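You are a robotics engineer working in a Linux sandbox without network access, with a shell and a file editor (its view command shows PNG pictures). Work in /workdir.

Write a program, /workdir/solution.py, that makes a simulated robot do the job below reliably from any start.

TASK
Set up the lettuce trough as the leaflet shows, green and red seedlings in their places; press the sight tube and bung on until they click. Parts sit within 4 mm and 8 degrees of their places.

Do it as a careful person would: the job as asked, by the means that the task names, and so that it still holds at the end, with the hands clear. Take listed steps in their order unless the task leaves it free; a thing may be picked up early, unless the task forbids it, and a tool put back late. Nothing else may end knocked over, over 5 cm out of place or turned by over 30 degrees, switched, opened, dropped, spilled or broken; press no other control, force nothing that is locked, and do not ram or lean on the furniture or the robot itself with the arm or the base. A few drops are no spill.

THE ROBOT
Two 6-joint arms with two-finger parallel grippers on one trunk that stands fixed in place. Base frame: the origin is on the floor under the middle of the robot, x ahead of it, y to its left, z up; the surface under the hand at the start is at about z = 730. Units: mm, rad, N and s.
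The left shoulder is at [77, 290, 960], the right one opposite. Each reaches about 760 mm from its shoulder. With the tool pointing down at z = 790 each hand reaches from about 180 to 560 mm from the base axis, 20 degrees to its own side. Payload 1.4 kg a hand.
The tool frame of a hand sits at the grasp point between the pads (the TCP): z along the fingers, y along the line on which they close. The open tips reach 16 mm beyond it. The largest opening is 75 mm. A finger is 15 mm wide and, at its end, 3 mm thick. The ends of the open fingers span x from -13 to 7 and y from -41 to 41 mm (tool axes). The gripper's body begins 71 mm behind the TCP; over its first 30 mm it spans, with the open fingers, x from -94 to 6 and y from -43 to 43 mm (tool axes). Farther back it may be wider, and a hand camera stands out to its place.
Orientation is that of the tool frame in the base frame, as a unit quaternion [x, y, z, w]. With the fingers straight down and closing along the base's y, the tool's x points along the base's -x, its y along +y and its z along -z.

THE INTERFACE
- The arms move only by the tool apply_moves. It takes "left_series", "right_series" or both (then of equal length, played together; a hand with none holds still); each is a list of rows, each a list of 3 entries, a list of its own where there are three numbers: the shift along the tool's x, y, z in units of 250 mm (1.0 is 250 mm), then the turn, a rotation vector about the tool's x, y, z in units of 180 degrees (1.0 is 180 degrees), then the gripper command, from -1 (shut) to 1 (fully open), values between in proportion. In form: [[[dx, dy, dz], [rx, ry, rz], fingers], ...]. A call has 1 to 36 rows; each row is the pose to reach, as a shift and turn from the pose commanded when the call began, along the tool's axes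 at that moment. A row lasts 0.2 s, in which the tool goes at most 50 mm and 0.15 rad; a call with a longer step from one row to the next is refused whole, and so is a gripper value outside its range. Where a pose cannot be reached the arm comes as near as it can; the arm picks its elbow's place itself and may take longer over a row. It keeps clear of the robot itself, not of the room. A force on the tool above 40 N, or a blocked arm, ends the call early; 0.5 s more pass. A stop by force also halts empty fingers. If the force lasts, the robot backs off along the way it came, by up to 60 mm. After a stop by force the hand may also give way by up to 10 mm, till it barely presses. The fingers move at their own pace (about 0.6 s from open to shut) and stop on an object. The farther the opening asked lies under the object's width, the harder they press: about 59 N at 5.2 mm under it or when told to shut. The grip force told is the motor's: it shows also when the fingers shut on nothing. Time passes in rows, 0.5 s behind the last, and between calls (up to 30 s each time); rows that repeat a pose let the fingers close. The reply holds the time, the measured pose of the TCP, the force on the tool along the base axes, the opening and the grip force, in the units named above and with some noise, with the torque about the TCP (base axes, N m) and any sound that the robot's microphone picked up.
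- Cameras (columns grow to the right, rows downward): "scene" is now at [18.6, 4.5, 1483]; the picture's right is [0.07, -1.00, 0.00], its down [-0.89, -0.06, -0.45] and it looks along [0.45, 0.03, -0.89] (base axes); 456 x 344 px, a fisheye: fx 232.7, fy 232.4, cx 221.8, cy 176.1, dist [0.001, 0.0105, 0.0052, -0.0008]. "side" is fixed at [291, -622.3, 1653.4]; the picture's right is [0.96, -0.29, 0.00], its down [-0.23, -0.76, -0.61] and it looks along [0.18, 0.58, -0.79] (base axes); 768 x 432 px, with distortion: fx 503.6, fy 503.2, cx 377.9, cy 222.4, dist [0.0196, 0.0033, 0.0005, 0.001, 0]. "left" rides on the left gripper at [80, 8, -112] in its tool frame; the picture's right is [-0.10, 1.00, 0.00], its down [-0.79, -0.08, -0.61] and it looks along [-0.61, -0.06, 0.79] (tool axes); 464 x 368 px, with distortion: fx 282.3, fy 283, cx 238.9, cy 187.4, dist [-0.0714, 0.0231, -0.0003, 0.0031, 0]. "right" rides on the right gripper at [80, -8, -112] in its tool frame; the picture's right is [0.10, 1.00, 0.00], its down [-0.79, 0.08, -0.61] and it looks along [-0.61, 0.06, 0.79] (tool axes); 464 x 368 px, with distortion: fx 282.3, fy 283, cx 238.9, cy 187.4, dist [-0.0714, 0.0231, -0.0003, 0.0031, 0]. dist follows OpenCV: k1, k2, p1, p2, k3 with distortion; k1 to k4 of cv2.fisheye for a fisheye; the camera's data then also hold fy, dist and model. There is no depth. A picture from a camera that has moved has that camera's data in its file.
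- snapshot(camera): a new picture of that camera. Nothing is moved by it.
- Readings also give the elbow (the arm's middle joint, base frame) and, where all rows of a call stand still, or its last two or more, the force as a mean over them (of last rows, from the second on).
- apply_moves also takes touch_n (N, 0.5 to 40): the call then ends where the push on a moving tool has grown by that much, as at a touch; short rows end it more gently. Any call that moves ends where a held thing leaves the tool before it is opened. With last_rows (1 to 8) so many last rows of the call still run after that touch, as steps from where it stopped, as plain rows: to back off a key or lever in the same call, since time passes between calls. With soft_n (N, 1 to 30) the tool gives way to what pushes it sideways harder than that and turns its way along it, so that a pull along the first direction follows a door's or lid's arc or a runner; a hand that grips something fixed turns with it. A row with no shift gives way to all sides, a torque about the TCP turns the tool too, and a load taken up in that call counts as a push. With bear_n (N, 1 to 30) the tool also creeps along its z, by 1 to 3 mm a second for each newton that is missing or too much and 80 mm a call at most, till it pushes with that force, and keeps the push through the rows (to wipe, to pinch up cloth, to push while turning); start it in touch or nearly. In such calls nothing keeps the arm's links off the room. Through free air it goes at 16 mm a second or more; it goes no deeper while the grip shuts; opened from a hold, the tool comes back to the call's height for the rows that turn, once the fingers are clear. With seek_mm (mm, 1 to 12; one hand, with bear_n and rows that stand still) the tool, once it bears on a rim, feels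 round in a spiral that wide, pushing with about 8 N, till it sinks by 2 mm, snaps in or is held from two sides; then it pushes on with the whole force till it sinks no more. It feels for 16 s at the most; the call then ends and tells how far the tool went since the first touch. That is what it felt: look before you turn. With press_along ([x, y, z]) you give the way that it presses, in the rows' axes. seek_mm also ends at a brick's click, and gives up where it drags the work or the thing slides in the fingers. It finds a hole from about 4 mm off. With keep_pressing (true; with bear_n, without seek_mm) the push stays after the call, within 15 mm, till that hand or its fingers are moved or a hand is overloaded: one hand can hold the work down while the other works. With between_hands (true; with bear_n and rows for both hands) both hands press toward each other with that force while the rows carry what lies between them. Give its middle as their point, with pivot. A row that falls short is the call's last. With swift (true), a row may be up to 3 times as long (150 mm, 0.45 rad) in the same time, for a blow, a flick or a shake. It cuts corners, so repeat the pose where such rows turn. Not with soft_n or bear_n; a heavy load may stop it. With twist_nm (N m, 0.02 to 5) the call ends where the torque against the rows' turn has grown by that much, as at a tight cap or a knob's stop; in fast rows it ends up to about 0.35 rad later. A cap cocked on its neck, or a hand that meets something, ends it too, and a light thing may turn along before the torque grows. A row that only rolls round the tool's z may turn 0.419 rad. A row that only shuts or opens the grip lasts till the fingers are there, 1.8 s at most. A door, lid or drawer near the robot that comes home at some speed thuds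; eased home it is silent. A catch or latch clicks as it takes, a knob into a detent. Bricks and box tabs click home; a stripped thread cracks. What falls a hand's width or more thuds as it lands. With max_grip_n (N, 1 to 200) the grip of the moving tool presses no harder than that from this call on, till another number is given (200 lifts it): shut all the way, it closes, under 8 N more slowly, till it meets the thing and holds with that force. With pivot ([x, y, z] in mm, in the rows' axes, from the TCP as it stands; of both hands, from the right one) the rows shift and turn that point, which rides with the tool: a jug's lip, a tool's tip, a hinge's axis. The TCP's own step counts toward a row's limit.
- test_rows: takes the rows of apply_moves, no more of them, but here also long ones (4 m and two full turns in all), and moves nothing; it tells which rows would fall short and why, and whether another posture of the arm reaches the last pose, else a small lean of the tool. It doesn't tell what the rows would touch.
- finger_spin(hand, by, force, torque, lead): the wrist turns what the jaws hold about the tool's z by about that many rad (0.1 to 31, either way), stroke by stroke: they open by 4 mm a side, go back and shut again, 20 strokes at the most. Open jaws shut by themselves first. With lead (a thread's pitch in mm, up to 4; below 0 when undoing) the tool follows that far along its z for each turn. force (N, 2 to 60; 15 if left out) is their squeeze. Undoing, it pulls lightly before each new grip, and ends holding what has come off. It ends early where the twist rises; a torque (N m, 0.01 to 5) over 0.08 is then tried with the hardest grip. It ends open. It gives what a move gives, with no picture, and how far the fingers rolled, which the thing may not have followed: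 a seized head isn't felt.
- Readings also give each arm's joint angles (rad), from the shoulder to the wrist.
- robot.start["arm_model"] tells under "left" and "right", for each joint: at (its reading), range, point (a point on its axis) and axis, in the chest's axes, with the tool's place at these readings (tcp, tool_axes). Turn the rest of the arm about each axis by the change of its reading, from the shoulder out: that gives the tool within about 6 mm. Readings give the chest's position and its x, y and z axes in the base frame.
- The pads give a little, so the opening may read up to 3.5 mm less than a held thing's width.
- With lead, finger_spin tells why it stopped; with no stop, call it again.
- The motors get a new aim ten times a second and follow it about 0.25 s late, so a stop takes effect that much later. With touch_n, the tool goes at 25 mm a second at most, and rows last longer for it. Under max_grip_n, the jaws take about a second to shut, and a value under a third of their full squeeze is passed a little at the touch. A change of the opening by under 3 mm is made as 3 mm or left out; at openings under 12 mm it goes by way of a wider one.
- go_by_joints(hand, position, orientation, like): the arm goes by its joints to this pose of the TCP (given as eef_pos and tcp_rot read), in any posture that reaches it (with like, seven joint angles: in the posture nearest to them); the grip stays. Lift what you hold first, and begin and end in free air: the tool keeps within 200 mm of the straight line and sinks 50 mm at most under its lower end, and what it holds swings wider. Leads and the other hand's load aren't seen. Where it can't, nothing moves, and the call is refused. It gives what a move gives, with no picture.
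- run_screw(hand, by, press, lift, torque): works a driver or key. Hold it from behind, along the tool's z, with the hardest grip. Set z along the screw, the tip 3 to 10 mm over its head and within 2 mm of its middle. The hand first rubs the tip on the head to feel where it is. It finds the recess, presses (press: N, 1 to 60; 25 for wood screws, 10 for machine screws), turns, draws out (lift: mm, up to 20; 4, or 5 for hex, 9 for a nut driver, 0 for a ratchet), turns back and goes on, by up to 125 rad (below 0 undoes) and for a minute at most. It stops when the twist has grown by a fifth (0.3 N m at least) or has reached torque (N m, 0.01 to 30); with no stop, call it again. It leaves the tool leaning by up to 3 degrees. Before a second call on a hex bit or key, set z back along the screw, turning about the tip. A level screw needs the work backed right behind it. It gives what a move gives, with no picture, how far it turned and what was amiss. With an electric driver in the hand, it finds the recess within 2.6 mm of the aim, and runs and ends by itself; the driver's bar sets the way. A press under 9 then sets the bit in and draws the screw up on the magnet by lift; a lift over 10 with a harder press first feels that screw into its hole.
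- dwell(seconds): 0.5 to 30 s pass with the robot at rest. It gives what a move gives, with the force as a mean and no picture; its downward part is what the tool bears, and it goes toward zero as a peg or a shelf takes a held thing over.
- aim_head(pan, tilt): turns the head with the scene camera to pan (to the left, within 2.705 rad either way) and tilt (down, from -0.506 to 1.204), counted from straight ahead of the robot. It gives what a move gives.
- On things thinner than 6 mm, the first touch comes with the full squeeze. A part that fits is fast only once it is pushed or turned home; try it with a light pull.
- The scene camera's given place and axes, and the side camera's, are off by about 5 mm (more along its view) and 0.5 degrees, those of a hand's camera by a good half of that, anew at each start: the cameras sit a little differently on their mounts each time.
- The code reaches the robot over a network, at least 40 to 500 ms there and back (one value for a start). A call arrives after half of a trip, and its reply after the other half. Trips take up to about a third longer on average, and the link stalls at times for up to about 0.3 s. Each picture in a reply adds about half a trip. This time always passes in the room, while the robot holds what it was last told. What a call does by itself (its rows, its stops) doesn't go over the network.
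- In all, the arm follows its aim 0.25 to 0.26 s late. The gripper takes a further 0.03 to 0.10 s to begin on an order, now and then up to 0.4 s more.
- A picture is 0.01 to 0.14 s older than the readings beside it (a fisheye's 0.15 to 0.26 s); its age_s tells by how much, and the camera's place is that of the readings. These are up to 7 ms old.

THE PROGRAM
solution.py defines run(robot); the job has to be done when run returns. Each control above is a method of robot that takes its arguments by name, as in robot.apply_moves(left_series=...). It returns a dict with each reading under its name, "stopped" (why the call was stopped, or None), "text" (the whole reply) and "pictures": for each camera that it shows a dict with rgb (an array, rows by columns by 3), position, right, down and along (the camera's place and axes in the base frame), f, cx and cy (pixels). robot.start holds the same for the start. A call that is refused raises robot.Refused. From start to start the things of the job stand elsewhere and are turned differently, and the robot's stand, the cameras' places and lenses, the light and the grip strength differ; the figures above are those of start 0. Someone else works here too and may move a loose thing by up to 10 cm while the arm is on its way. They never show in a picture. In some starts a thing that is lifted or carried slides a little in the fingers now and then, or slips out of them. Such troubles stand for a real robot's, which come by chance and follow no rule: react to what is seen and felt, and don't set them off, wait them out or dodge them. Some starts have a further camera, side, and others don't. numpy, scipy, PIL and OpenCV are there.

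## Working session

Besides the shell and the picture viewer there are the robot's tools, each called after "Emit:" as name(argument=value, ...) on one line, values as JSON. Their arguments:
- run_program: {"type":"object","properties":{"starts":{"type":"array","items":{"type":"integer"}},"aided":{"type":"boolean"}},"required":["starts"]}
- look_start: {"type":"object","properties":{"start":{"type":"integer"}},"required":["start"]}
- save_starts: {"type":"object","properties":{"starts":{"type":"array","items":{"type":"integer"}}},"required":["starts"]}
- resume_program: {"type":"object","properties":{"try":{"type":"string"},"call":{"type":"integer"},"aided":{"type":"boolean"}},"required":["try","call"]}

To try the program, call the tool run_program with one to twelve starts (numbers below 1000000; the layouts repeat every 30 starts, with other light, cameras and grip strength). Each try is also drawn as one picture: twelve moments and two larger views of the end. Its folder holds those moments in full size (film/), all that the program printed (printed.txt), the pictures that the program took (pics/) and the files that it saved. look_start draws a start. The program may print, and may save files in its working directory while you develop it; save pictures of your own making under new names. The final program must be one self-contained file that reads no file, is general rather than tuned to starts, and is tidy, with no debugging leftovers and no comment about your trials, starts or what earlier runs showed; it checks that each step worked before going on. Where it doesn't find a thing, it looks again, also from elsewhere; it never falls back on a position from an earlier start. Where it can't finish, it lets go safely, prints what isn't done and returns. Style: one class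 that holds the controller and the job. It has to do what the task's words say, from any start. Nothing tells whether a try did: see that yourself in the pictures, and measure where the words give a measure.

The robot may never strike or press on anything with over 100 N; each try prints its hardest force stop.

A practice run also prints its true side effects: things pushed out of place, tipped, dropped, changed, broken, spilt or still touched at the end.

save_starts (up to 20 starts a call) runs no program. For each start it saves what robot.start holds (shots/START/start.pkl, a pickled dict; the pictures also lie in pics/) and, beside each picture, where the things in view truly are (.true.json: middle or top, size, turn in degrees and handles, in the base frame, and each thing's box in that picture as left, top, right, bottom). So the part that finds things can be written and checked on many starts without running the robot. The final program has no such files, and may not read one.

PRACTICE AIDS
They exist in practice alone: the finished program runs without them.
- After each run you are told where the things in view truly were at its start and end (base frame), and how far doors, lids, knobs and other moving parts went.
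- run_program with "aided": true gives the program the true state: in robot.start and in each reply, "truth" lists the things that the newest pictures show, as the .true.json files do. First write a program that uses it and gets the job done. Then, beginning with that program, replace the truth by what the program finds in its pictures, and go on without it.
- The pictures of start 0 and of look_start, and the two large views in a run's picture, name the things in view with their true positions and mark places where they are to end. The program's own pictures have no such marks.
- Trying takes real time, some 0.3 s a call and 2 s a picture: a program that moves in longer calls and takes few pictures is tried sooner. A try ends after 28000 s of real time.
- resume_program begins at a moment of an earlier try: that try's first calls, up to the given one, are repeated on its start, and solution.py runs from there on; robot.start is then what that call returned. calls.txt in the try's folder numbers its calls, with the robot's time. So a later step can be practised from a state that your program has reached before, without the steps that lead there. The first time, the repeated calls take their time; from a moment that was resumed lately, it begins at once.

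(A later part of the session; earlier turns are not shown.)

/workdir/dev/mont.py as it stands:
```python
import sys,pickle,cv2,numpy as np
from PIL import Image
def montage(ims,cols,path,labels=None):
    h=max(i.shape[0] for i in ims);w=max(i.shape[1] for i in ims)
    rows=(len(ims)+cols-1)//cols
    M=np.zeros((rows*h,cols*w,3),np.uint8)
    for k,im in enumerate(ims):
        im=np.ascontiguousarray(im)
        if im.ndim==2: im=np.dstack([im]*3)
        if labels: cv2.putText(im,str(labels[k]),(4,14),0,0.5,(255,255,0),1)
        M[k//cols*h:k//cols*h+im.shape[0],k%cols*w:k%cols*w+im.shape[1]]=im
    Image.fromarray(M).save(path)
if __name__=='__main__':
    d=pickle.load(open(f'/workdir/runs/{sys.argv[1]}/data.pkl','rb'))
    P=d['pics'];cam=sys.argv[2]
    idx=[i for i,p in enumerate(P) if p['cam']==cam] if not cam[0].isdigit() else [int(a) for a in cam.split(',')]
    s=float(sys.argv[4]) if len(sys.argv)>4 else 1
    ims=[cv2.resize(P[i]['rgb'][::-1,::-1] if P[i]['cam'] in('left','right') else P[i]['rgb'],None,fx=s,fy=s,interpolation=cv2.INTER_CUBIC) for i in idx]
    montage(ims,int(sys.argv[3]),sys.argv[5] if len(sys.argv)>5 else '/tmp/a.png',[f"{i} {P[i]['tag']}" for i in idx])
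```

```bash
cd /workdir/dev/src; cat 20_filter.py 30_vision.py
```

```text
class TroughJob:
    """Estimates where everything is, moves the arms and does the job."""

    def __init__(self, robot):
        self.robot = robot
        self.reading = robot.start
        self.state, self.spread = np.zeros(0), np.zeros((0, 0))
        self.shapes = kit_shapes()
        self.table = self.new_body(None, pose([0, 0, TABLE_HEIGHT]), [0, 0, 12, 0, 0, 0])
        self.head = self.new_body(None, np.eye(4), [6, 6, 8, 0.016, 0.012, 0.012], name="scene", mat_tone=None)
        self.left, self.right = self.new_arm("left", 1), self.new_arm("right", -1)
        self.things = [self.new_thing(kind) for kind in ("trough", "mat")]
        self.things += [self.new_thing(kind) for kind, part in PARTS.items() for _ in range(part.count)]
        self.trough, self.mat, self.lid = (self.all_of(kind)[0] for kind in ("trough", "mat", "lid"))
        self.seats = self.leaflet_steps()
        self.snapped = False

    def leaflet_steps(self):
        def seat(kind, parent, spot, colour=None):
            return Record(kind=kind, parent=parent, spot=np.array(spot), colour=colour, thing=None)
        cup_foot = PLATE_TOP - CUP_SHOULDER
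        planting = sorted(zip(CUP_HOLES, PLANTING), key=lambda pair: -pair[0][0] - pair[0][1])
        return [seat("float", self.trough, (*SPIGOT, FLOOR_HEIGHT)), seat("lid", self.trough, (0, 0, LID_SEAT)),
                *[seat("cup", self.lid, (*hole, cup_foot)) for hole in CUP_HOLES[2::-1] + CUP_HOLES[:2:-1]],
                *[seat("seedling", self.lid, (*hole, cup_foot + CUP_FLOOR), colour) for hole, colour in planting],
                seat("bung", self.lid, (*FILL_HOLE, PLATE_TOP - BUNG_SHOULDER)),
                seat("tube", self.lid, (*SPIGOT, TUBE_SEAT))]

    # ---- The filter: unknowns, and the frames that depend on them

    def allot(self, sigmas):
        slots = np.arange(len(sigmas)) + len(self.state)
        self.state = np.r_[self.state, np.zeros(len(sigmas))]
        self.spread = np.pad(self.spread, (0, len(sigmas)))
        self.spread[slots, slots] = np.square(sigmas)
        return slots

    def new_body(self, parent, base, sigmas, **more):
        """A frame that lies near base in its parent's frame."""
        return Record(key=object(), parent=parent, base=base, slots=self.allot(sigmas), side=None, **more)

    def new_thing(self, kind):
        return self.new_body(self.table, np.eye(4), [0] * 6, kind=kind, form=self.shapes[kind], lost=True,
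                             votes=dict.fromkeys(LEAVES, 0.0))

    def all_of(self, kind):
        return [thing for thing in self.things if thing.kind == kind]

    def new_arm(self, side, sign):
        start, model = self.robot.start, self.robot.start["arm_model"][side]
        chest = pose(start["chest position"], Rotation.from_matrix(np.transpose(start["chest axes"])).as_matrix())
        limits, at = np.array(model["range"])[JOINTS], np.array(model["at"])[JOINTS]
        home = chest @ pose(model["tcp"], Rotation.from_matrix(np.transpose(model["tool_axes"])).as_matrix())
        arm = Record(
            side=side, sign=sign, at=at, lowest=limits[:, 0], highest=limits[:, 1], home=home,
            points=carry(chest, np.array(model["point"])[JOINTS]),
            axes=unit(np.array(model["axis"])[JOINTS] @ chest[:3, :3].T),
            joints=at, joints_seen=at, way=np.zeros(6), command=home, opening=WIDEST, held=None,
            width=start[side + "_gripper_width"], lag=np.array([-FRICTION, FRICTION]),
            # Per joint: zero, scale, give under weight, backlash, and what changes with every move.
            joint_errors=np.array([self.allot(np.broadcast_to(sigmas, 6)) for sigmas in (
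                0.035, 0.015, [0.003, 0.003, 0.005, 0.01, 0.01, 0.01], 0.003, 0.002)]),
            foot_errors=self.allot([6, 6, 6, 0.01, 0.01, 0.01]), tool_errors=self.allot([2, 2, 2, 0.01, 0.01, 0.01]))
        arm.camera = self.new_body(arm, inverse(home) @ given_pose(start["pictures"][side]),
                                   [2.5, 2.5, 3.5, 0.004, 0.004, 0.004], name=side, mat_tone=None)
        arm.fingers = [self.new_body(arm, np.eye(4), [0] * 6, kind="finger", sign=k, form=shape(
            [solid(finger_points(k))], lines=[(np.array(FINGER_OUTLINES[-k * sign]) * [1, -sign, 1])[::sign]]))
            for k in (1, -1)]
        arm.palm = self.new_body(arm, np.eye(4), [0] * 6, kind="palm",
                                 form=shape([solid(lattice((-94, 7), (-62, 62), (-130, -63)))]))
        return arm

    def joint_terms(self, arm, joints, way):
        """What each joint error is multiplied by."""
        return np.array([np.ones(6), joints - MID_POSTURE, weight_torques(arm, joints), way, np.ones(6)])

    def foot(self, arm):
        return pose(arm.points[0]) @ nudge(self.state[arm.foot_errors]) @ pose(-arm.points[0])

    def frame(self, body):
        """The true pose of a body or a hand, and the motion that each unknown gives it."""
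        motions = np.zeros((6, len(self.state)))
        if body is None:
            return np.eye(4), motions
        if body.side:
            terms = self.joint_terms(body, body.joints, body.way)
            tool, points, axes = forward(body, body.joints + (terms * self.state[body.joint_errors]).sum(0))
            place = self.foot(body) @ tool @ nudge(self.state[body.tool_errors])
            motions[:, body.joint_errors] = np.c_[np.cross(points, axes), axes].T[:, None] * terms
            motions[:, body.foot_errors] = twists(pose(body.points[0]))
            motions[:, body.tool_errors] = twists(place)
            return place, motions
        place, motions = self.frame(body.parent)
        place = place @ body.base @ nudge(self.state[body.slots])
        motions[:, body.slots] = twists(place)
        return place, motions

    def place(self, body):
        return self.frame(body)[0]

    def loosen(self, body, sigmas, pivot=np.eye(4)):
        """Adds doubt about a body's place, along and about the axes of a pivot given in its own frame."""
        modes = twists(pivot) * sigmas
        self.spread[np.ix_(body.slots, body.slots)] += modes @ modes.T

    def assume(self, body, parent, place, sigmas, pivot=np.eye(4)):
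        """Forgets where a body was and takes it to be near this place, riding on parent."""
        body.parent, body.base = parent, inverse(self.place(parent)) @ place
        self.state[body.slots] = 0
        self.spread[body.slots] = self.spread[:, body.slots] = 0
        self.loosen(body, sigmas, pivot)

    def let_drift(self, arm):
        """The part of an arm's error that no term explains changes as the arm moves."""
        kept = np.exp(-np.linalg.norm(arm.joints - arm.joints_seen) / 0.3)
        slots, arm.joints_seen = arm.joint_errors[-1], arm.joints
        self.state[slots] *= kept
        self.spread[slots] *= kept
        self.spread[:, slots] *= kept
        self.spread[slots, slots] += (1 - kept ** 2) * np.square([0.002, 0.003, 0.003, 0.004, 0.004, 0.004]) + 0.0007 ** 2
        self.spread[arm.tool_errors, arm.tool_errors] += np.square([0.2, 0.2, 0.2, 0.0003, 0.0003, 0.0003])

    # ---- Seeing

    def take(self, camera):
        picture = self.robot.snapshot(camera=camera.name)["pictures"][camera.name]
        if camera.parent:
            arm = camera.parent
            arm.joints = backward(arm, given_pose(picture) @ inverse(camera.base), arm.joints)[0]
        else:
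            camera.base = given_pose(picture)
        for arm in (self.left, self.right):
            self.let_drift(arm)
            for finger in arm.fingers:
                finger.base = pose([0, finger.sign * arm.width / 2, 0])
        image = picture["rgb"].astype(np.float32)
        return Record(camera=camera, picture=picture, image=image, logs=np.log(cv2.GaussianBlur(image, (0, 0), 0.6) + 8))

    def screens(self, view):
        """All that can hide something: bodies with their inverse poses, and balls that cover the arms."""
        bodies, balls = [thing for thing in self.things if not thing.lost], []
        for arm in (self.left, self.right):
            bodies += [*arm.fingers, arm.palm]
            if arm is not view.camera.parent:
                tool, joints = self.place(arm), forward(arm, arm.joints)[1]
                chain = np.vstack([joints[1:], carry(tool, [-44, 0, -90])])
                balls += [[*point, 62] for a, b in zip(chain, chain[1:]) for point in np.linspace(a, b, 6)]
                balls += [[*carry(tool, [x, 0, -120]), 26] for x in (10, 35, 60, 88)]
        return [(body, inverse(self.place(body))) for body in bodies], np.array(balls)

    def in_sight(self, view, points, screens, spared=(), support=None):
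        camera = self.place(view.camera)
        eye, (bodies, balls) = camera[:3, 3], screens
        seen = framed(view.picture, carry(inverse(camera), points))
        rays, offsets = unit(points - eye), balls[:, :3] - eye
        along = rays @ offsets.T
        seen &= ~(((offsets ** 2).sum(1) - along ** 2 < balls[:, 3] ** 2) & (along > 0)
                  & (along < np.linalg.norm(points - eye, axis=1)[:, None])).any(1)
        for body, into in bodies:
            if body not in spared and seen.any():
                origin, targets = carry(into, eye), carry(into, points[seen])
                covered = np.zeros(len(targets), bool)
                for piece in body.form.solids:
                    if not piece.hollow:
                        grow = 1 + np.linalg.norm(piece.centre - origin) / view.picture["f"]
                        covered |= crossed(piece, origin, targets, grow * (body is not support), -1 - grow)
                seen[seen] = ~covered
        return seen

    def own_edges(self, view, form, place, gap):
        """The outline of a shape, without what its own pieces hide or back."""
        eye = carry(inverse(place), self.place(view.camera)[:3, 3])
        edges = outline(form, eye, gap / view.picture["f"])
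        if edges is None or form.lines:
            return edges
        keep = np.ones(len(edges.points), bool)
        for index, piece in enumerate(form.solids):
            if not piece.hollow:
                others = edges.pieces != index
                backs = piece.cue is not None or not form.rims
                keep[others] &= ~crossed(piece, eye, edges.points[others], -0.3, 100 if backs else -9)
        return subset(edges, keep)

    def visible_edges(self, view, bodies):
        screens, found = self.screens(view), []
        for body in bodies:
            place = self.place(body)
            edges = self.own_edges(view, body.form, place, 2.5 if view.camera is self.head else 4.5)
            if edges is not None:
                spared = [*body.parent.fingers, body.parent.palm] if body.kind == "finger" else [body]
                edges = subset(edges, self.in_sight(view, carry(place, edges.points), screens, spared, body.parent))
            if edges is not None and len(edges.points) >= 4:
                found.append((body, edges))
        return found

    def draw(self, view, place, edges):
        """Where edge points fall in the picture, and the outward normals there."""
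        into = inverse(self.place(view.camera)) @ place
        pixels = project(view.picture, carry(into, edges.points))
        along = unit(project(view.picture, carry(into, edges.points + 0.1 * edges.tangents)) - pixels)
        return pixels, along[:, ::-1] * [1, -1]

    def linearise(self, view, found):
        """For each body: its edges' pixels and normals, how they move with it, and how it moves with the unknowns."""
        camera, camera_motions = self.frame(view.camera)
        into, parts = inverse(camera), []
        for body, edges in found:
            place, motions = self.frame(body)
            points = carry(place, edges.points)
            centre, local = points.mean(0), carry(into, points)
            pixels = project(view.picture, local)
            along = unit(project(view.picture, local + 0.1 * edges.tangents @ (into @ place)[:3, :3].T) - pixels)
            shifts = np.stack([project(view.picture, local + 0.01 * axis) - pixels for axis in camera[:3, :3]], -1) * 100
            slopes = np.concatenate([shifts, np.cross((points - centre)[:, None], shifts)], -1)
            parts.append(Record(body=body, edges=edges, pixels=pixels, normals=along[:, ::-1] * [1, -1], slopes=slopes,
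                                motions=twists(pose(-centre)) @ (motions - camera_motions)))
        return parts

    def rough_guesses(self, view, found):
        """Searches the three ways in which the picture is least certain; gives the best few states."""
        parts = self.linearise(view, found)
        values, vectors = np.linalg.eigh(self.spread)
        root = vectors * np.sqrt(np.maximum(values, 0))
        columns = [np.concatenate(column) for column in zip(*[
            (part.pixels, part.normals, part.edges.cues, part.edges.weights, part.slopes @ (part.motions @ root))
            for part in parts])]
        pixels, normals, cues, weights, flow = (column[::1 + len(column) // 250] for column in columns)
        _, sizes, ways = np.linalg.svd(flow.reshape(-1, len(root)) / np.sqrt(len(pixels)), full_matrices=False)
        if sizes[0] < 1.5:
            return [self.state.copy()]
        stride = max(1.5, np.cbrt(np.prod(6 * sizes[:3]) / 12000))
        grid = lattice(*[np.arange(-int(3 * size / stride), int(3 * size / stride) + 1) * stride / size for size in sizes[:3]])
        flow = flow @ ways[:3].T
        scores = np.concatenate([
            contrast(view, pixels + np.einsum("nij,hj->hni", flow, block), normals, cues, max(2, stride)) @ weights
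            for block in np.array_split(grid, 1 + len(grid) // 2000)]) / weights.sum() - 0.008 * (grid ** 2).sum(1)
        guesses = []
        while len(guesses) < 3 and scores.max() > -1:
            best = grid[scores.argmax()]
            scores[np.linalg.norm((grid - best) * sizes[:3], axis=1) < 2.5 * stride] = -1
            guesses.append(self.state + root @ (best @ ways[:3]))
        return guesses

    def refine(self, view, bodies, prior):
        """Iterated Kalman update from the present state; gives the new spread and each body's part in it."""
        spread, parts = self.spread, []
        for number, limit in enumerate((7, 5, 3, 2, 2)):
            if number in (0, 2):
                found = self.visible_edges(view, bodies)
            parts = self.linearise(view, found)
            if not parts:
                break
            motions = np.vstack([part.motions for part in parts])
            reach_out = self.spread @ motions.T
            doubt = motions @ reach_out
            moved = (motions @ (self.state - prior)).reshape(-1, 6)
            for k, part in enumerate(parts):
                part.rows = np.einsum("ni,nij->nj", part.normals, part.slopes)
                sigma = np.sqrt(abs(((part.rows @ doubt[6 * k:6 * k + 6, 6 * k:6 * k + 6]) * part.rows).sum(1)))
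                part.reach = np.clip(1.5 + 3 * sigma, 2, limit)
                part.misses, strength = find_edges(view, part.pixels, part.normals, part.edges.cues, part.reach)
                part.trust = np.clip(strength / 0.1, 0, 1) * (strength > 0.03)
                part.wanted = part.misses + part.rows @ moved[k]
            for sharpness in (1.0, 0.5, 0.35, 0.3):
                knowledge, pull = np.zeros_like(doubt), np.zeros(len(doubt))
                for k, part in enumerate(parts):
                    weights = part.trust * part.edges.weights / (1 + (part.misses / part.reach / sharpness) ** 2) ** 2
                    weights = weights / (0.25 * part.reach) ** 2
                    # The true outline may be shifted a little, and blur makes it look wider or narrower.
                    rows = np.c_[part.rows, np.ones(len(weights))]
                    square, slack = rows.T @ (rows * weights[:, None]), part.body.form.slack
                    easing = np.linalg.inv(np.eye(7) + square * np.square([slack] * 3 + [0.002] * 3 + [0.3]))
                    knowledge[6 * k:6 * k + 6, 6 * k:6 * k + 6] = (easing @ square)[:6, :6]
                    pull[6 * k:6 * k + 6] = (easing @ rows.T @ (weights * part.wanted))[:6]
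                gain = reach_out @ np.linalg.inv(np.eye(len(doubt)) + knowledge @ doubt)
                self.state = prior + gain @ pull
                for part in parts:
                    part.misses = part.wanted - part.rows @ (part.motions @ (self.state - prior))
            spread = self.spread - gain @ knowledge @ reach_out.T
        for part in parts:
            part.matched = (part.trust > 0) & (abs(part.misses) < 1.3)
            part.match = np.average(part.matched, weights=part.edges.weights)
        return (spread + spread.T) / 2, parts

    def align(self, view, bodies):
        """Corrects the filter by the outlines of these bodies, and gives each one's part in that."""
        found, prior, best = self.visible_edges(view, bodies), self.state.copy(), None
        if not found:
            return []
        for guess in self.rough_guesses(view, found):
            self.state = guess
            spread, parts = self.refine(view, bodies, prior)
            match = np.concatenate([part.matched for part in parts] + [[0]]).mean()
            if best is None or match > best[0] + 0.03:
                best = match, self.state, spread, parts
            if match > 0.7:
                break
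        _, self.state, self.spread, parts = best
        return parts

    def tones(self, view, points):
        """The colours at these points, relative to the mat's."""
        pixels = project(view.picture, carry(inverse(self.place(view.camera)), points))
        return tone(sample(view.logs, pixels)) - view.camera.mat_tone

    def learn_light(self, view):
        if self.mat.lost or self.trough.lost:
            return
        points = carry(self.place(self.mat), lattice(np.linspace(-155, 155, 14), np.linspace(-415, 415, 34), [0]))
        points = points[(abs(carry(inverse(self.place(self.trough)), points)[:, :2]) > [85, 155]).any(1)]
        points = points[self.in_sight(view, points, self.screens(view))]
        if len(points) >= (4 if view.camera.mat_tone is None else 25):
            view.camera.mat_tone = np.zeros(3)
            view.camera.mat_tone = np.median(self.tones(view, points), axis=0)

    def colour_match(self, view, form, edges, place, shifts=np.zeros((1, 3))):
        """For each shift and edge point, how well the colour inside that point fits; nan where it has none."""
        fits = np.full((len(shifts), len(edges.points)), np.nan)
        for index, piece in enumerate(form.solids):
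            mine = edges.pieces == index
            if piece.colour is not None and mine.any() and view.camera.mat_tone is not None:
                inner = carry(place, edges.points[mine] + 0.5 * (piece.centre - edges.points[mine]))
                fits[:, mine] = likeness(self.tones(view, inner + shifts[:, None]), piece.colour)
        return fits

    def sweep(self, view, kind, starts, half, stride):
        """Slides a shape's outline over the square about each start; gives (score, place), the best first."""
        form, screens, results = self.shapes[kind], self.screens(view), []
        steps = np.arange(-half, half + 0.1, stride)
        shifts, into = lattice(steps, steps, [0]), inverse(self.place(view.camera))
        for place in starts:
            edges = self.own_edges(view, form, place, 2.0 if not form.rims else 8.0)
            seen = np.zeros(1) if edges is None else self.in_sight(view, carry(place, edges.points), screens)
            if seen.mean() < 0.35 or form.solids and not seen[edges.pieces == 0].any() and not form.rims:
                continue
            edges = subset(edges, seen)
            pixels = project(view.picture, carry(into, carry(place, edges.points) + shifts[:, None]))
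            scores = contrast(view, pixels, self.draw(view, place, edges)[1], edges.cues) @ edges.weights
            scores *= seen.mean() ** 0.25 / edges.weights.sum()
            fits = self.colour_match(view, form, edges, place, shifts)
            if not np.isnan(fits).all():
                scores *= np.sqrt(np.nanmean(fits, axis=1))
            results.append((scores.max(), pose(shifts[scores.argmax()]) @ place))
        return sorted(results, key=lambda result: -result[0])
```

```bash
cd /workdir/dev/src; cat 35_look.py 40_move.py
```

```text
    def family(self, thing):
        """The thing and all that rides on it."""
        riders = [other for other in self.things if other.parent is thing and not other.lost]
        return [thing] + [member for rider in riders for member in self.family(rider)]

    def evidence(self, parts, thing):
        """How many edge points of a thing and its riders were looked for, and the share that was found."""
        parts = [part for part in parts if part.body in self.family(thing)]
        count = sum(len(part.matched) for part in parts)
        return count, sum(part.match * len(part.matched) for part in parts) / max(count, 1)

    def refit(self, view, thing, needed):
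        """Looks for a thing near where it should be; keeps the result only if that share of its outline fits."""
        saved = self.state.copy(), self.spread.copy()
        if thing.parent.side:
            self.loosen(thing, [3, 0.5, 3, 0.02, 0.15, 0.03], inverse(thing.base))
        elif thing.parent is self.table:
            self.loosen(thing, [6, 6, 0, 0, 0, 0.03 if thing.form.rims else 0])
        else:
            self.loosen(thing, [3, 3, 3, 0.02, 0.02, 0.02])
        parts = self.align(view, self.family(thing))
        count, match = self.evidence(parts, thing)
        if count < 8 or match < needed:
            self.state, self.spread = saved
            return False
        view.parts = [part for part in view.parts if part.body not in self.family(thing)] + parts
        return True

    def look(self, camera):
        """Takes a picture and corrects all estimates; a thing that it shows to be gone is marked as lost."""
        view, arm = self.take(camera), camera.parent
        bodies = [thing for thing in self.things if not thing.lost]
        if arm and arm.width > 70:
            bodies += arm.fingers
        saved = self.state.copy(), self.spread.copy()
        view.parts = self.align(view, bodies)
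        self.learn_light(view)
        doubtful = [part for part in view.parts if part.body.kind not in ("mat", "finger") and self.doubts(view, part.body)]
        if doubtful:
            self.state, self.spread = saved
            aside = [member for part in doubtful for member in self.family(part.body)]
            view.parts = [part for part in view.parts if part.body in aside]
            view.parts += self.align(view, [body for body in bodies if body not in aside])
        for part in doubtful:
            thing = part.body
            if self.doubts(view, thing) and not self.refit(view, thing, max(self.evidence(view.parts, thing)[1] + 0.15, 0.6)):
                fits = np.nan_to_num(self.colour_match(view, thing.form, part.edges, self.place(thing))[0])
                thing.lost = np.mean(part.matched | (fits > 0.4)) < (0.3 if thing.form.rims else 0.5)
        for part in view.parts:
            if part.body.kind == "seedling" and part.match > 0.7:
                self.read_leaves(view, part.body)
        return view

    def doubts(self, view, thing):
        count, match = self.evidence(view.parts, thing)
        return count >= 10 and match < 0.55

    def shown(self, view, thing):
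        """Whether the picture shows the thing where it is thought to be."""
        count, match = self.evidence(view.parts, thing)
        return count >= 8 and match >= 0.55

    def read_leaves(self, view, seedling):
        points = carry(self.place(seedling), lattice((-5, 0, 5), (-5, 0, 5), (56, 61, 66)))
        points = points[self.in_sight(view, points, self.screens(view), [seedling])]
        if len(points) >= 12 and view.camera.mat_tone is not None:
            tones = self.tones(view, points)
            for colour, leaf in LEAVES.items():
                seedling.votes[colour] += likeness(tones, leaf).mean()

    def is_free(self, kind, place):
        """Whether a part could stand here, given where the others are."""
        for thing in self.things:
            if not thing.lost and thing is not self.mat:
                x, y, z = carry(inverse(self.place(thing)), place[:3, 3])
                if thing.form.rims:
                    gap = np.hypot(max(abs(x) - 80, 0), max(abs(y) - 150, 0))
                else:
                    gap = np.hypot(x, y) - PARTS[thing.kind].radius
                if abs(z) < 30 and gap < PARTS[kind].radius - 4:
                    return False
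        return True

    def spot(self, view):
        """Searches a picture for everything that is lost."""
        for thing in (self.mat, self.trough, self.lid):
            if thing.lost and view.camera is self.head:
                z = self.place(self.table)[2, 3]
                starts = [pose(point, rot([0, 0, angle])) for point in lattice((330, 450, 570, 690), (-120, 0, 120), [z])
                          for angle in np.radians(np.arange(-30, 31, 3))]
                for score, place in self.sweep(view, thing.kind, starts, 60, 5)[:3]:
                    if thing.lost and score > 0.45:
                        self.adopt(view, thing, place)
        if self.mat.lost or self.trough.lost:
            return
        self.learn_light(view)
        cells = lattice(range(320, 780, 40), range(-560, 580, 40), [self.place(self.table)[2, 3]])
        cells = cells[framed(view.picture, carry(inverse(self.place(view.camera)), cells + [0, 0, 20]), -10)]
        for kind in ("seedling", "cup", "bung", "float", "tube"):
            missing = [thing for thing in self.all_of(kind) if thing.lost]
            for score, place in self.sweep(view, kind, map(pose, cells), 21, 2) if missing else []:
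                if missing and score > 0.5 and self.is_free(kind, place):
                    missing.sort(key=lambda thing: apart(self.place(thing), place)[0])
                    if self.adopt(view, missing[0], place):
                        missing.pop(0)

    def adopt(self, view, thing, place):
        """Takes a lost thing to stand at this place if its outline bears that out."""
        before = thing.parent, self.place(thing)
        self.assume(thing, self.table, raised(place, self.place(self.table)[2, 3] - place[2, 3]), [0] * 6)
        thing.lost, thing.votes = False, dict.fromkeys(LEAVES, 0.0)
        if not self.refit(view, thing, 0.7):
            self.assume(thing, *before, [0] * 6)
            thing.lost = True
        elif thing.kind == "seedling":
            self.read_leaves(view, thing)
        return not thing.lost

    # ---- Moving

    def note(self, reply):
        self.reading = reply
        self.snapped |= any(line.startswith("heard") and ("snap" in line or "click" in line)
                            for line in reply["text"].splitlines())
        for arm in (self.left, self.right):
            axes = Rotation.from_quat(reply[arm.side + "_tcp_rot"]).as_matrix()
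            rough = np.array(reply[arm.side + "_joint angles"])[JOINTS]
            arm.joints = backward(arm, pose(reply[arm.side + "_eef_pos"], axes), rough)[0]
            arm.width = reply[arm.side + "_gripper_width"]

    def send(self, arm, commands, **options):
        """Runs through commanded tool poses, one a row where the steps allow. False if the call was stopped."""
        poses = []
        for start, end in zip([arm.command] + commands, commands):
            distance, angle = apart(start, end)
            count = 1 + int(max(distance / 48, angle / 0.145))
            poses += [between(start, end, (k + 1) / count) for k in range(count)]
        while poses:
            steps = [inverse(arm.command) @ place for place in poses[:36]]
            rows = [[(step[:3, 3] / 250).tolist(), (rotvec(step[:3, :3]) / np.pi).tolist(),
                     2 * arm.opening / WIDEST - 1] for step in steps]
            self.note(self.robot.apply_moves(**{arm.side + "_series": rows}, **options))
            if self.reading["stopped"]:
                arm.command = forward(arm, arm.joints)[0]
                return False
            arm.command, poses = poses[len(steps) - 1], poses[36:]
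        return True

    def joints_for(self, arm, place, near):
        """The readings at which the hand truly is at this place, or None where it doesn't reach."""
        goal = inverse(self.foot(arm)) @ place @ inverse(nudge(self.state[arm.tool_errors]))
        true, miss = backward(arm, goal, near)
        joints = true - (self.joint_terms(arm, near, np.zeros(6)) * self.state[arm.joint_errors]).sum(0)
        joints = true - (self.joint_terms(arm, joints, np.zeros(6)) * self.state[arm.joint_errors]).sum(0)
        inside = (joints > arm.lowest + 0.05).all() and (joints < arm.highest - 0.05).all()
        return joints if miss < 0.5 and inside and joints[2] > STRAIGHTEST_ELBOW else None

    def within_reach(self, arm, place, near):
        """This place, drawn toward the shoulder as far as it takes to reach it, and the joints for it."""
        inward = pose(4 * unit((arm.points[1] - place[:3, 3]) * [1, 1, 0]))
        for _ in range(40):
            joints = self.joints_for(arm, place, near)
            if joints is not None:
                return place, joints
            place = inward @ place
        raise RuntimeError(f"the {arm.side} hand can't reach {place[:3, 3].round()}")

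    def follow(self, arm, path, push=None, **options):
        """Moves through joint readings. The commands lead by what friction takes, and ease off at the end.

        A push (N) is a force that the hand keeps up on the way; without one, the lags are learnt from the result.
        """
        lead, stroke, idle, commands = np.zeros(6), np.zeros(6), np.zeros(6), []
        middle, half = arm.lag.mean(0), (arm.lag[1] - arm.lag[0]) / 2
        force = np.array([0, 0, PARTS[arm.held.kind].weight if arm.held else 0]) + (0 if push is None else push)
        for before, joints in zip([arm.joints] + path, path):
            step = joints - before
            moving = abs(step) > 0.0008
            stroke = np.where(moving & (step * lead <= 0), 0, stroke) + abs(step)
            lead, idle = np.where(moving, np.sign(step), lead), np.where(moving, 0, idle + 1)
            tool, points, axes = forward(arm, joints)
            rest = joints + middle + np.cross(axes, carry(tool, FINGERTIP) - points) @ force / STIFFNESS
            commands.append(rest + lead * half)
        arm.way = np.where(lead == 0, arm.way, lead)
        if not self.send(arm, [forward(arm, joints)[0] for joints in commands + commands[-1:] * 2 + [rest]], **options):
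            return False
        if push is None:
            clean = (stroke > 0.9 * RUN_UP) & (idle == 0)
            arm.lag[(lead > 0).astype(int), np.arange(6)] += 0.5 * clean * np.clip(path[-1] - arm.joints, -0.012, 0.012)
        return True

    def settle(self, arm, goal):
        """Comes down on a place exactly: each joint that has to move ends on a stroke too long to stick in."""
        height = np.clip(self.place(arm)[2, 3] - goal[2, 3], 10, 70)
        above = self.within_reach(arm, raised(goal, height), arm.joints)[1]
        end = self.within_reach(arm, goal, arm.joints)[1]
        sinks, backlash = abs(end - above) > 0.004, self.state[arm.joint_errors[3]]
        way = np.sign(np.where(sinks, end - above, end - arm.joints))
        right = ~sinks & (abs(end - arm.way * backlash - arm.joints) < 0.0012)
        end = np.where(right, arm.joints, end - way * backlash)
        start = np.where(right, end, end - way * np.maximum(abs(end - above), RUN_UP))
        path = [(arm.joints + start) / 2, start, start] + list(np.linspace(start, end, 3 + int(height / 14))[1:])
        return self.follow(arm, path)

    def slide(self, arm, goal, pace=12.0, push=None):
        """Moves the hand straight to a place, by pace (mm) a row."""
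        start, path = self.place(arm), [arm.joints]
        count = 1 + int(apart(start, goal)[0] / pace)
        for k in range(count):
            path.append(self.within_reach(arm, between(start, goal, (k + 1) / count), path[-1])[1])
        way = np.where(abs(path[-1] - arm.joints) > 0.004, np.sign(path[-1] - arm.joints), arm.way)
        return self.follow(arm, [joints - way * self.state[arm.joint_errors[3]] for joints in path[1:]], push)

    def obstacles(self, arm, spared=None):
        return [(inverse(self.place(thing)), piece) for thing in self.things
                if not thing.lost and thing is not spared and thing.parent is not arm
                for piece in thing.form.solids if not piece.hollow]

    def clearance(self, obstacles, balls, place):
        """The least gap between balls that ride with the hand and the table or the obstacles."""
        points = carry(place, balls[:, :3])
        gap = (points[:, 2] - balls[:, 3]).min() - self.place(self.table)[2, 3]
        for into, piece in obstacles:
            local = carry(into, points)
            near = np.linalg.norm(local - piece.centre, axis=1) - balls[:, 3] < piece.radius + 25
            if near.any():
                gaps = (local[near] @ piece.planes[:, :3].T + piece.planes[:, 3]).max(1) - balls[near, 3]
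                gap = min(gap, gaps.min())
        return gap

    def travel(self, arm, goal):
        """Goes up, across at the lowest height that is clear of everything, and down to goal."""
        start, obstacles, balls = self.place(arm), self.obstacles(arm), hand_cloud(max(arm.opening, arm.width))
        balls[:, 3] = np.maximum(balls[:, 3], 0)
        if arm.held:
            foot = lattice(np.linspace(-82, 82, 15), np.linspace(-152, 152, 27), [0]) if arm.held is self.lid \
                else lathe((PARTS[arm.held.kind].radius, 0), (6, 0), corners=12)
            balls = np.vstack([balls, np.c_[carry(inverse(start) @ self.place(arm.held), foot), np.zeros(len(foot))]])
        distance, angle = apart(start, goal)
        shares = (1 - np.cos(np.linspace(0, np.pi, 3 + int(max(distance / 26, angle / 0.08))))) / 2
        for level in min(start[2, 3], goal[2, 3]) + np.arange(0, 200, 10):
            ends = [raised(place, max(level - place[2, 3], 0)) for place in (start, goal)]
            if all(self.clearance(obstacles, balls, between(*ends, share)) > 15 for share in shares):
                break
        places = [between(start, ends[0], share) for share in np.linspace(0, 1, 2 + int(apart(start, ends[0])[0] / 22))[1:]]
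        places += [between(*ends, share) for share in shares]
        places += [between(ends[1], goal, share) for share in np.linspace(0, 1, 2 + int(apart(ends[1], goal)[0] / 18))]
        path = [arm.joints]
        for place in places:
            path.append(self.within_reach(arm, place, path[-1])[1])
        return self.follow(arm, path[1:])

    def set_fingers(self, arm, opening, grip=200):
        arm.opening = opening
        return self.send(arm, [arm.command] * 2, max_grip_n=grip)

    def bearing(self, arm, point):
        return np.arctan2(*(point[:2] - arm.points[0, :2])[::-1])

    def viewpoint(self, arm, point, distance, slope, yaw=None):
        """The place of the hand from which its camera sees a point just below the fingertips."""
        axes = hand_axes(self.bearing(arm, point) if yaw is None else yaw, 1.1 - slope)
        return pose(point - axes @ (arm.camera.base[:3, 3] + distance * np.array([-0.45, 0, 0.89])), axes)

    def rest_place(self, arm):
        return pose([260, arm.sign * 450, self.place(self.table)[2, 3] + 240], hand_axes(0, 0))

    def park(self, arm):
        if apart(self.place(arm), self.rest_place(arm))[0] > 60:
            self.travel(arm, self.rest_place(arm))

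    def wake(self):
        """Takes both hands out of the head's view; going by joints also makes their commanded poses known."""
        for arm in (self.left, self.right):
            arm.command = self.rest_place(arm)
            self.note(self.robot.go_by_joints(hand=arm.side, position=arm.command[:3, 3].tolist(),
                                              orientation=Rotation.from_matrix(arm.command[:3, :3]).as_quat().tolist()))
        self.note(self.robot.aim_head(pan=0, tilt=0.95))
```

```bash
cd /workdir/dev/src; cat 50_job.py; cat ../wrap.py
```

```text
    # ---- Finding, taking and placing

    def lost(self):
        return [thing for thing in self.things if thing.lost]

    def search(self):
        """Looks for what is lost: with the head, then from several places with each free hand."""
        if not self.lost():
            return
        for arm in (self.left, self.right):
            self.park(arm)
        self.spot(self.look(self.head))
        for ahead, aside in ((30, 300), (130, 270), (-40, 400), (0, 120)):
            for arm in (self.left, self.right):
                if self.lost() and not self.trough.lost and not arm.held:
                    arm.opening = WIDEST
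                    point = self.place(self.trough)[:3, 3] + [ahead, arm.sign * aside, 0]
                    self.travel(arm, self.viewpoint(arm, point, 340, 0.85))
                    self.spot(self.look(arm.camera))
                    if aside < 200:
                        self.park(arm)

    def holds(self, arm, kind, place, tilt):
        """Places of the hand that hold a part standing at this place, the most natural first."""
        point = carry(place, [0, 0, PARTS[kind].bite])
        yaws = [heading(place)] if kind == "lid" else self.bearing(arm, point) + TURNS
        return [pose(point - hand_axes(yaw, tilt) @ FINGERTIP, hand_axes(yaw, tilt)) for yaw in yaws]

    def roomiest(self, arm, places, opening, obstacles, lift):
        """Of the places that the hand reaches, also lifted, the one with most room: (room, place)."""
        best, balls = (-100, None), hand_cloud(opening)
        for rank, place in enumerate(places):
            room = min(self.clearance(obstacles, balls, place), 14) - 0.6 * rank
            if room > best[0] and all(self.joints_for(arm, raised(place, up), MID_POSTURE) is not None
                                      for up in (0, lift)):
                best = room, place
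        return best

    def plan_hold(self, arm, thing, seat):
        """The place of the hand, in the part's frame, that suits both where it stands and its seat."""
        part, obstacles, best = PARTS[thing.kind], self.obstacles(arm, thing), (-8, None)
        for tilt in np.radians(np.arange(20, 61, 3)):
            room, hold = self.roomiest(arm, self.holds(arm, thing.kind, self.place(thing), tilt),
                                       min(part.width + 24, WIDEST), obstacles, part.hover)
            if room - 6 * tilt > best[0]:
                room = min(room, self.roomiest(arm, self.holds(arm, thing.kind, seat, tilt),
                                               part.width + 10, obstacles, 50)[0])
                if room - 6 * tilt > best[0]:
                    best = room - 6 * tilt, inverse(self.place(thing)) @ hold
        return best[1]

    def offset(self, arm, goal):
        """How far the hand is from goal: ahead, sideways and up."""
        return rot([0, 0, -heading(goal)]) @ (self.place(arm)[:3, 3] - goal[:3, 3])

    def close_in(self, arm, thing, hold, cameras):
        """Brings the open fingers round a part, looking on the way. False if it isn't where it was thought to be."""
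        part, planned = PARTS[thing.kind], self.place(thing)
        spare = (arm.opening - part.width) / 2
        self.travel(arm, raised(planned @ hold, part.hover))
        for attempt in range(7):
            views = [self.look(camera) for camera in cameras]
            if not any(self.shown(view, thing) for view in views) or apart(planned, self.place(thing))[0] > 15:
                self.spot(views[-1])
                return False
            goal = self.place(thing) @ hold
            ahead, aside, up = self.offset(arm, goal)
            if max(abs(ahead), abs(up), abs(aside) - 1) < 2.5 + 0.3 * attempt:
                return True
            if spare > 8:
                self.settle(arm, goal)
            elif abs(aside) < 0.8 + 0.15 * attempt and up > part.hover - 8:
                self.slide(arm, goal)
            elif up > 6:
                self.settle(arm, raised(goal, part.hover))
            else:
                return abs(ahead) < 5
        return False

    def fetch(self, arm, thing, hold, cameras, colour):
        """Takes a part and lifts it a little. False if it isn't in the hand after that."""
        part = PARTS[thing.kind]
        opening = arm.opening = min(part.width + 24, WIDEST)
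        if not self.close_in(arm, thing, hold, cameras) or colour not in (None, self.colour_of(thing)):
            return False
        self.set_fingers(arm, 0, part.grip)
        if not -6 < arm.width - part.width < 4:
            self.set_fingers(arm, opening)
            return False
        hand, place = self.place(arm), self.place(thing)
        aside = (inverse(hand) @ place @ [0, 0, part.bite, 1])[1]
        place = pose(-aside * hand[:3, 1]) @ place
        self.assume(thing, arm, place, [1.2, 0.5, 1.2, 0.012, 0.03, 0.012], inverse(place) @ hand)
        arm.held = thing
        self.slide(arm, raised(hand, 25), 7, np.zeros(3) if thing is self.lid else None)
        return self.still_held(arm, cameras)

    def still_held(self, arm, cameras):
        thing = arm.held
        for camera in cameras:
            self.look(camera)
        if arm.width > max(PARTS[thing.kind].width - 6, 2) and not thing.lost:
            return True
        self.assume(thing, self.table, self.place(thing), [0] * 6)
        thing.lost, arm.held = True, None
        return False

    def hand_for(self, arm, seat, yaw=None):
        """The place of the hand that puts what it holds on seat; a round part is turned so that the hand has that yaw."""
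        hold = inverse(self.place(arm.held)) @ self.place(arm)
        return seat @ pose(axes=rot([0, 0, 0 if yaw is None else yaw - heading(seat @ hold)])) @ hold

    def choose_yaw(self, arm, place):
        yaws = self.bearing(arm, place[:3, 3]) + TURNS
        places = [self.hand_for(arm, place, yaw) for yaw in yaws]
        best = self.roomiest(arm, places, arm.width + 10, self.obstacles(arm), 40)[1]
        return heading(places[0] if best is None else best)

    def seat_place(self, seat, height=0.0):
        return self.place(seat.parent) @ pose(seat.spot + [0, 0, height])

    def misfit(self, thing, seat):
        """How far a part's foot is beside and above its seat, and how much it leans."""
        there = inverse(self.seat_place(seat)) @ self.place(thing)
        return np.hypot(*there[:2, 3]), there[2, 3], lean(there)

    def line_up(self, arm, seat, height, yaw, cameras):
        """Brings the held part exactly over its seat, looking and correcting. False if it fell."""
        for attempt in range(6):
            if not self.still_held(arm, cameras):
                return False
            beside, above, _ = self.misfit(arm.held, seat)
            if beside < PARTS[seat.kind].tolerance + 0.2 * attempt and -3 < above - height < 6 or attempt == 5:
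                return True
            self.settle(arm, self.hand_for(arm, self.seat_place(seat, height), yaw))

    def let_go(self, arm, parent, place, sigmas):
        """Opens the fingers and lifts the hand clear; the part is then expected at this place, riding on parent."""
        thing, part, arm.held = arm.held, PARTS[arm.held.kind], None
        self.set_fingers(arm, min(arm.width + 14, WIDEST), part.grip)
        self.assume(thing, parent, place, sigmas)
        self.slide(arm, raised(self.place(arm), part.height - part.bite + 18))
        arm.opening = min(part.width + 30, WIDEST)

    # ---- The job

    def colour_of(self, thing):
        return max(thing.votes, key=thing.votes.get)

    def choose_part(self, seat):
        """A loose part for this seat, with an arm and a hold for it; the parts nearest to the robot come first."""
        loose = [thing for thing in self.all_of(seat.kind) if not thing.lost and thing.parent is self.table
                 and seat.colour in (None, self.colour_of(thing))]
        for thing in sorted(loose, key=lambda thing: np.hypot(*self.place(thing)[:2, 3])):
            arms = [self.left, self.right] if self.place(thing)[1, 3] > -100 else [self.right, self.left]
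            for arm in arms:
                hold = self.plan_hold(arm, thing, self.seat_place(seat, PARTS[seat.kind].release))
                if hold is not None:
                    return thing, arm, hold
        return None, None, None

    def install(self, seat):
        """One attempt at a step of the leaflet."""
        thing, arm, hold = self.choose_part(seat)
        if thing is None:
            return
        part, other, cameras = PARTS[seat.kind], self.left if arm is self.right else self.right, [arm.camera]
        if thing is self.lid:
            other.opening, cameras = WIDEST, [other.camera, arm.camera]
            corner = carry(self.place(self.trough), [20, other.sign * 110, 70])
            self.travel(other, self.viewpoint(other, corner, 280, 0.6, -0.7 * other.sign))
        else:
            self.park(other)
        if not self.fetch(arm, thing, hold, cameras, seat.colour):
            return
        yaw = None if thing is self.lid else self.choose_yaw(arm, self.seat_place(seat, part.release))
        self.travel(arm, self.hand_for(arm, self.seat_place(seat, max(part.entry + 18, 38)), yaw))
        done = self.lower(arm, seat, yaw, cameras)
        if done and seat.kind in ("bung", "tube"):
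            done = self.press_home(arm)
        if arm.held:
            sigmas = [0.7, 0.7, 1, 0.004, 0.004, 0.004] if thing is self.lid else [1, 1, 1.5, 0.03, 0.03, 0]
            self.let_go(arm, seat.parent, self.seat_place(seat) if done else self.place(thing), sigmas)
            views = [self.look(camera) for camera in cameras]
            beside, above, tilt = self.misfit(thing, seat)
            if done and not thing.lost and max(beside, abs(above)) < 4 and tilt < 0.13:
                seat.thing = thing

    def run(self):
        self.wake()
        for seat in self.seats:
            for _ in range(4):
                if seat.thing is None:
                    self.search()
                    self.install(seat)
            if seat.thing is None:
                print("not done:", seat.kind)
                break
        for arm in (self.left, self.right):
            self.park(arm)

    def rub_in(self, arm, seat, yaw):
        """Spirals the held part in on its seat under a light push, so that it drops in where it fits."""
        height, path = self.misfit(arm.held, seat)[1] - 1, [arm.joints]
        for share in np.linspace(0, 1, 33):
            reach, angle = 5.5 * min(0.5 + 8 * share, 1.1 * (1 - share)), 8 * np.pi * share
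            place = self.seat_place(seat, height) @ pose([reach * np.cos(angle), reach * np.sin(angle), 0])
            path.append(self.within_reach(arm, self.hand_for(arm, place, yaw), path[-1])[1])
        self.follow(arm, path[1:], np.array([0, 0, -1.5]))

    def lower(self, arm, seat, yaw, cameras):
        """Lowers the held part into its opening. False if it doesn't get in, or fell."""
        part = PARTS[seat.kind]
        for attempt in range(6):
            if attempt % 2:
                self.rub_in(arm, seat, yaw)
            elif self.line_up(arm, seat, part.entry + 5, yaw, cameras):
                self.slide(arm, self.hand_for(arm, self.seat_place(seat, part.release), yaw), 7, np.zeros(3))
            if not arm.held or not self.still_held(arm, cameras):
                return False
            beside, above, tilt = self.misfit(arm.held, seat)
            if above < part.release + (6 if part.release else 2 if seat.kind == "lid" else 4.5) and beside < 5:
                return True
        return False

    def press_home(self, arm):
        """Pushes the held part straight down, harder and harder, till it clicks."""
        joints, force, self.snapped = arm.joints, 0, False
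        tool, points, axes = forward(arm, joints)
        give = np.cross(axes, carry(tool, FINGERTIP) - points) @ [0, 0, -1] / STIFFNESS
        for forces in PRESSES:
            force = forces[-1] * self.send(arm, [forward(arm, joints + give * force)[0] for force in forces])
            if self.snapped or not force:
                break
        if force:
            self.send(arm, [forward(arm, joints + give * force)[0] for force in np.linspace(force, 0, 6)[1:]])
        return self.snapped

"""development wrapper: logging, overlays, truth comparison"""
import sys,time,pickle,os,traceback
import sol
from sol import *
from PIL import Image
np.set_printoptions(precision=1,suppress=True,linewidth=200)
NAMES={'lettuce trough':'trough','level float':'float','trough lid':'lid','net cup':'cup','sight tube':'tube','filler bung':'bung'}
class Spy:
    def __init__(s,robot,log): s._r=robot;s._log=log;s.start=robot.start;s.Refused=robot.Refused;s.n=0;s.truth=None
    def __getattr__(s,name):
        f=getattr(s._r,name)
        def g(**kw):
            r=f(**kw);s.n+=1;s._log.append((name,kw,r))
            if 'truth' in r: s.truth=r['truth']
            if name!='snapshot':
                t=[l for l in r['text'].split('\n') if not l.startswith(('left','right','chest','head','time','stops so','truth'))]
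                if t: print('   #',s.n,'TEXT',t)
            return r
        return g
def overlay(j,v,sc=1.5):
    im=cv2.resize(v.picture['rgb'],None,fx=sc,fy=sc,interpolation=cv2.INTER_CUBIC)
    for p in getattr(v,'parts',[]):
        px,n=j.draw(v,j.place(p.body),p.edges)
        for u,m in zip(px,p.matched):
            if np.abs(u).max()<2000: cv2.circle(im,tuple((((u+.5)*sc-.5)*16).astype(int)),13,(255,255,0) if m else (255,0,255),-1,cv2.LINE_AA,4)
    return im if v.camera.name=='scene' else im[::-1,::-1]
class Mixin:
    quiet=False
    def setup(s):
        os.makedirs('ov',exist_ok=True);s.t0=time.time()
    def say(s,*a): print('#%d t%.0f'%(s.robot.n,s.reading['time']),*a)
    def look(s,camera):
        b0=s.place(camera);before=[t for t in s.things if t.lost]
        v=super().look(camera);b1=s.place(camera)
        Image.fromarray(overlay(s,v)).save('ov/%03d.jpg'%s.robot.n,quality=88)
        s.say('look',camera.name,'jump',(b1-b0)[:3,3],'%.1f'%np.degrees(apart(b0,b1)[1]),' '.join(f'{p.body.kind[:4]}{len(p.matched)}:{p.match:.2f}' for p in v.parts if p.match<.8 or p.body.parent.side),*['LOST '+t.kind for t in s.things if t.lost and all(t is not b for b in before)],s.compare(v))
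        return v
    def compare(s,v):
        T=s.robot.truth
        if not T: return ''
        T=T['things'] if isinstance(T,dict) else T
        tr=[t for t in T if t['name']=='lettuce trough']
        if tr: s.ref=pose(np.array(tr[0]['centre'])-[0,0,34],rot([0,0,np.radians(tr[0]['yaw']+90)]))
        if not hasattr(s,'ref') or s.trough.lost: return ''
        out=''
        for th in s.things:
            if th.parent is s.table and th is not getattr(s,'focus',None) or th.lost or th.parent is not s.table and not th.parent.side and th is not getattr(s,'focus',None): continue
            c=carry(inverse(s.place(s.trough))@s.place(th),[0,0,{'cup':22.5}.get(th.kind,PARTS[th.kind].height/2)])
            m=[(carry(inverse(s.ref),t['centre']),t) for t in T if NAMES.get(t['name'],'seedling' if 'seedling' in t['name'] else '')==th.kind]
            if m:
                b,t=min(m,key=lambda a:np.linalg.norm(a[0]-c));out+=f' | {th.kind} true {b} tilt {t["tilt"]} err {c-b} lean {np.degrees(lean(s.place(th))):.1f}'
        return out
    def adopt(s,view,thing,place):
        r=super().adopt(view,thing,place);s.say('adopt',thing.kind,place[:3,3],r);return r
    def settle(s,arm,goal,*a,**k):
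        r=super().settle(arm,goal,*a,**k);s.say('settle',arm.side,'off',s.offset(arm,goal),'ang %.1f'%np.degrees(apart(s.place(arm),goal)[1]),'lag',(arm.lag*1000).round().astype(int).tolist());return r
    def slide(s,arm,goal,*a,**k):
        r=super().slide(arm,goal,*a,**k);s.say('slide',arm.side,'off',s.offset(arm,goal),'F',s.reading[arm.side+'_wrist_force'],'w',arm.width);return r
    def travel(s,arm,goal,*a,**k):
        r=super().travel(arm,goal,*a,**k);s.say('travel',arm.side,goal[:3,3],'off',s.offset(arm,goal),'w',arm.width);return r
    def set_fingers(s,arm,*a,**k):
        r=super().set_fingers(arm,*a,**k);s.say('fingers',a,'w',arm.width,'f',s.reading[arm.side+'_grasp_force']);return r
    def plan_hold(s,arm,thing,*a,**k):
        s.focus=thing;h=super().plan_hold(arm,thing,*a,**k)
        if h is None: s.say('PLAN',thing.kind,None)
        else: M=s.place(thing)@h;s.say('PLAN',thing.kind,s.place(thing)[:3,3],'yaw %.0f tilt %.0f room %.0f'%(np.degrees(heading(M)),180-np.degrees(lean(M)),s.clearance(s.obstacles(arm,thing),hand_cloud(min(75,PARTS[thing.kind].width+24)),M)),'real %.0f'%(time.time()-s.t0))
        return h
    def misfit(s,thing,seat):
        r=super().misfit(thing,seat);there=inverse(s.seat_place(seat))@s.place(thing);s.say('misfit',thing.kind,there[:3,3],'lean %.1f'%np.degrees(r[2]),'yaw %.1f'%np.degrees(heading(there)) if thing.kind=='lid' else '');return r
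    def install(s,seat):
        k=[i for i,x in enumerate(s.seats) if x is seat][0];s.say('==== STEP',k,seat.kind,seat.colour,seat.spot);mark(s,'s%02d_%03d'%(k,s.robot.n))
        super().install(seat);s.say('==== END',k,'OK' if seat.thing else 'FAILED')
    def store(s,name='state.pkl'):
        d={k:v for k,v in vars(s).items() if k!='robot'};pickle.dump(d,open(name,'wb'))
class Job(Mixin,TroughJob): pass
def launch(robot,script,state=None):
    log=[];spy=Spy(robot,log)
    if state:
        j=Job.__new__(Job);vars(j).update(pickle.load(open(state,'rb')));j.robot=spy;spy.n=j.calls
    else: j=Job(spy)
    j.setup()
    try: script(j)
    except Exception: traceback.print_exc(file=sys.stdout)
    pickle.dump(dict(start=dict(robot.start),log=log),open('log.pkl','wb'))
    print('real %.0f sim %.0f calls %d'%(time.time()-j.t0,j.reading['time'],spy.n))
def mark(j,name):
    j.calls=j.robot.n;j.store(name+'.pkl');print('MARK',name,'call',j.calls)
```

```bash
cd /workdir; ls runs; ls runs/021_start1 | head -50; cat dev/pl.sh; cat dev/ov.py; cat dev/t_lag.py; cat dev/replay.py
```

```text
002_start1
004_start2
005_start8
006_start3
007_start3
008_start8
009_start8
010_start8
011_start8
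012_start8
013_start8
014_start8
015_start8
016_start8
017_start8
018_start8
019_start8
020_start8
021_start0
021_start1
calls.txt
film
film.png
log.pkl
ov
pics
printed.txt
s00_012.pkl
s01_041.pkl
s01_064.pkl
s02_112.pkl
s03_131.pkl
s04_147.pkl
s05_165.pkl
s06_185.pkl
s07_201.pkl
s08_217.pkl
s09_256.pkl
s10_302.pkl
s11_338.pkl
s12_380.pkl
s13_416.pkl
s14_452.pkl
s15_512.pkl
solution.py
#!/bin/bash
# pl.sh RUNDIRPREFIX from to
f=$(ls /workdir/runs/$1*/printed.txt)
awk -v a=$2 -v b=$3 '{if (match($0,/# ?[0-9]+/)) {n=substr($0,RSTART+1,RLENGTH-1)+0}; if (n>=a && n<=b && $1!="MARK") print}' $f | sed -e 's/ lag \[\[.*//' -e 's/ t[0-9]* / /' -e 's/  */ /g' | cut -c1-${4:-210}
import sys,glob,numpy as np
from PIL import Image
from mont import montage
run=glob.glob(f'/workdir/runs/{sys.argv[1]}*')[0]
fs=sorted(glob.glob(run+'/ov/*.jpg'));a=sys.argv[2]
if '-' in a: lo,hi=map(int,a.split('-'));fs=[f for f in fs if lo<=int(f[-7:-4])<=hi]
else: fs=[f for f in fs if int(f[-7:-4]) in list(map(int,a.split(',')))]
fs=fs[:12];cols=2 if len(fs)<=4 else 3 if len(fs)<=9 else 4;sc={2:1,3:.8,4:.62}[cols]
ims=[Image.open(f) for f in fs];ims=[np.array(i.resize((int(i.width*sc),int(i.height*sc)),Image.LANCZOS)) for i in ims]
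montage(ims,cols,'/tmp/a.png',[f[-7:-4] for f in fs])
from replay import *
np.set_printoptions(precision=1)
def extract(run):
    R=Replay(run);j=Job(Spy(R,[]));out=[]
    for n,(name,kw,r) in enumerate(R.log):
        if name=='go_by_joints':
            a=getattr(j,kw['hand']);a.command=pose(kw['position'],Rotation.from_quat(kw['orientation']).as_matrix());j.note(r)
        if name!='apply_moves': continue
        side='left' if 'left_series' in kw else 'right';arm=getattr(j,side);rows=kw[side+'_series'];q0=arm.joints;q=q0;qs=[backward(arm,arm.command,q)[0]]
        for row in rows:
            cmd=arm.command@pose(np.array(row[0])*250,rot(np.array(row[1])*np.pi));q=backward(arm,cmd,q)[0];qs.append(q)
        j.note(r);arm.command=forward(arm,arm.joints)[0] if r['stopped'] else cmd
        out.append(dict(n=n+1,side=side,q0=q0,qs=np.array(qs),q=arm.joints,tau=weight_torques(arm,arm.joints),w=arm.width,stopped=r['stopped'],F=r[side+'_wrist_force'],T=r[side+'_ft_torque']))
    return out
if __name__=='__main__':
    for run in sys.argv[1:]: pickle.dump(extract(run),open(f'/tmp/lag_{run}.pkl','wb'))
import glob,pickle,sys
from wrap import *
class Replay:
    class Refused(Exception): pass
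    def __init__(s,n):
        s.dir=glob.glob(f'/workdir/runs/{n}*')[0];d=pickle.load(open(s.dir+'/log.pkl','rb'));s.start=d['start'];s.log=d['log'];s.k=0
    def __getattr__(s,name):
        def g(**kw):
            n,k,r=s.log[s.k];s.k+=1
            assert n==name,(n,name,s.k);return r
        return g

def load(state,fresh=True):
    j=Job.__new__(Job);vars(j).update(pickle.load(open(glob.glob('/workdir/runs/'+state+'*')[0],'rb')))
    if fresh:
        j.shapes=kit_shapes()
        for t in j.things: t.form=j.shapes[t.kind]
    return j
```

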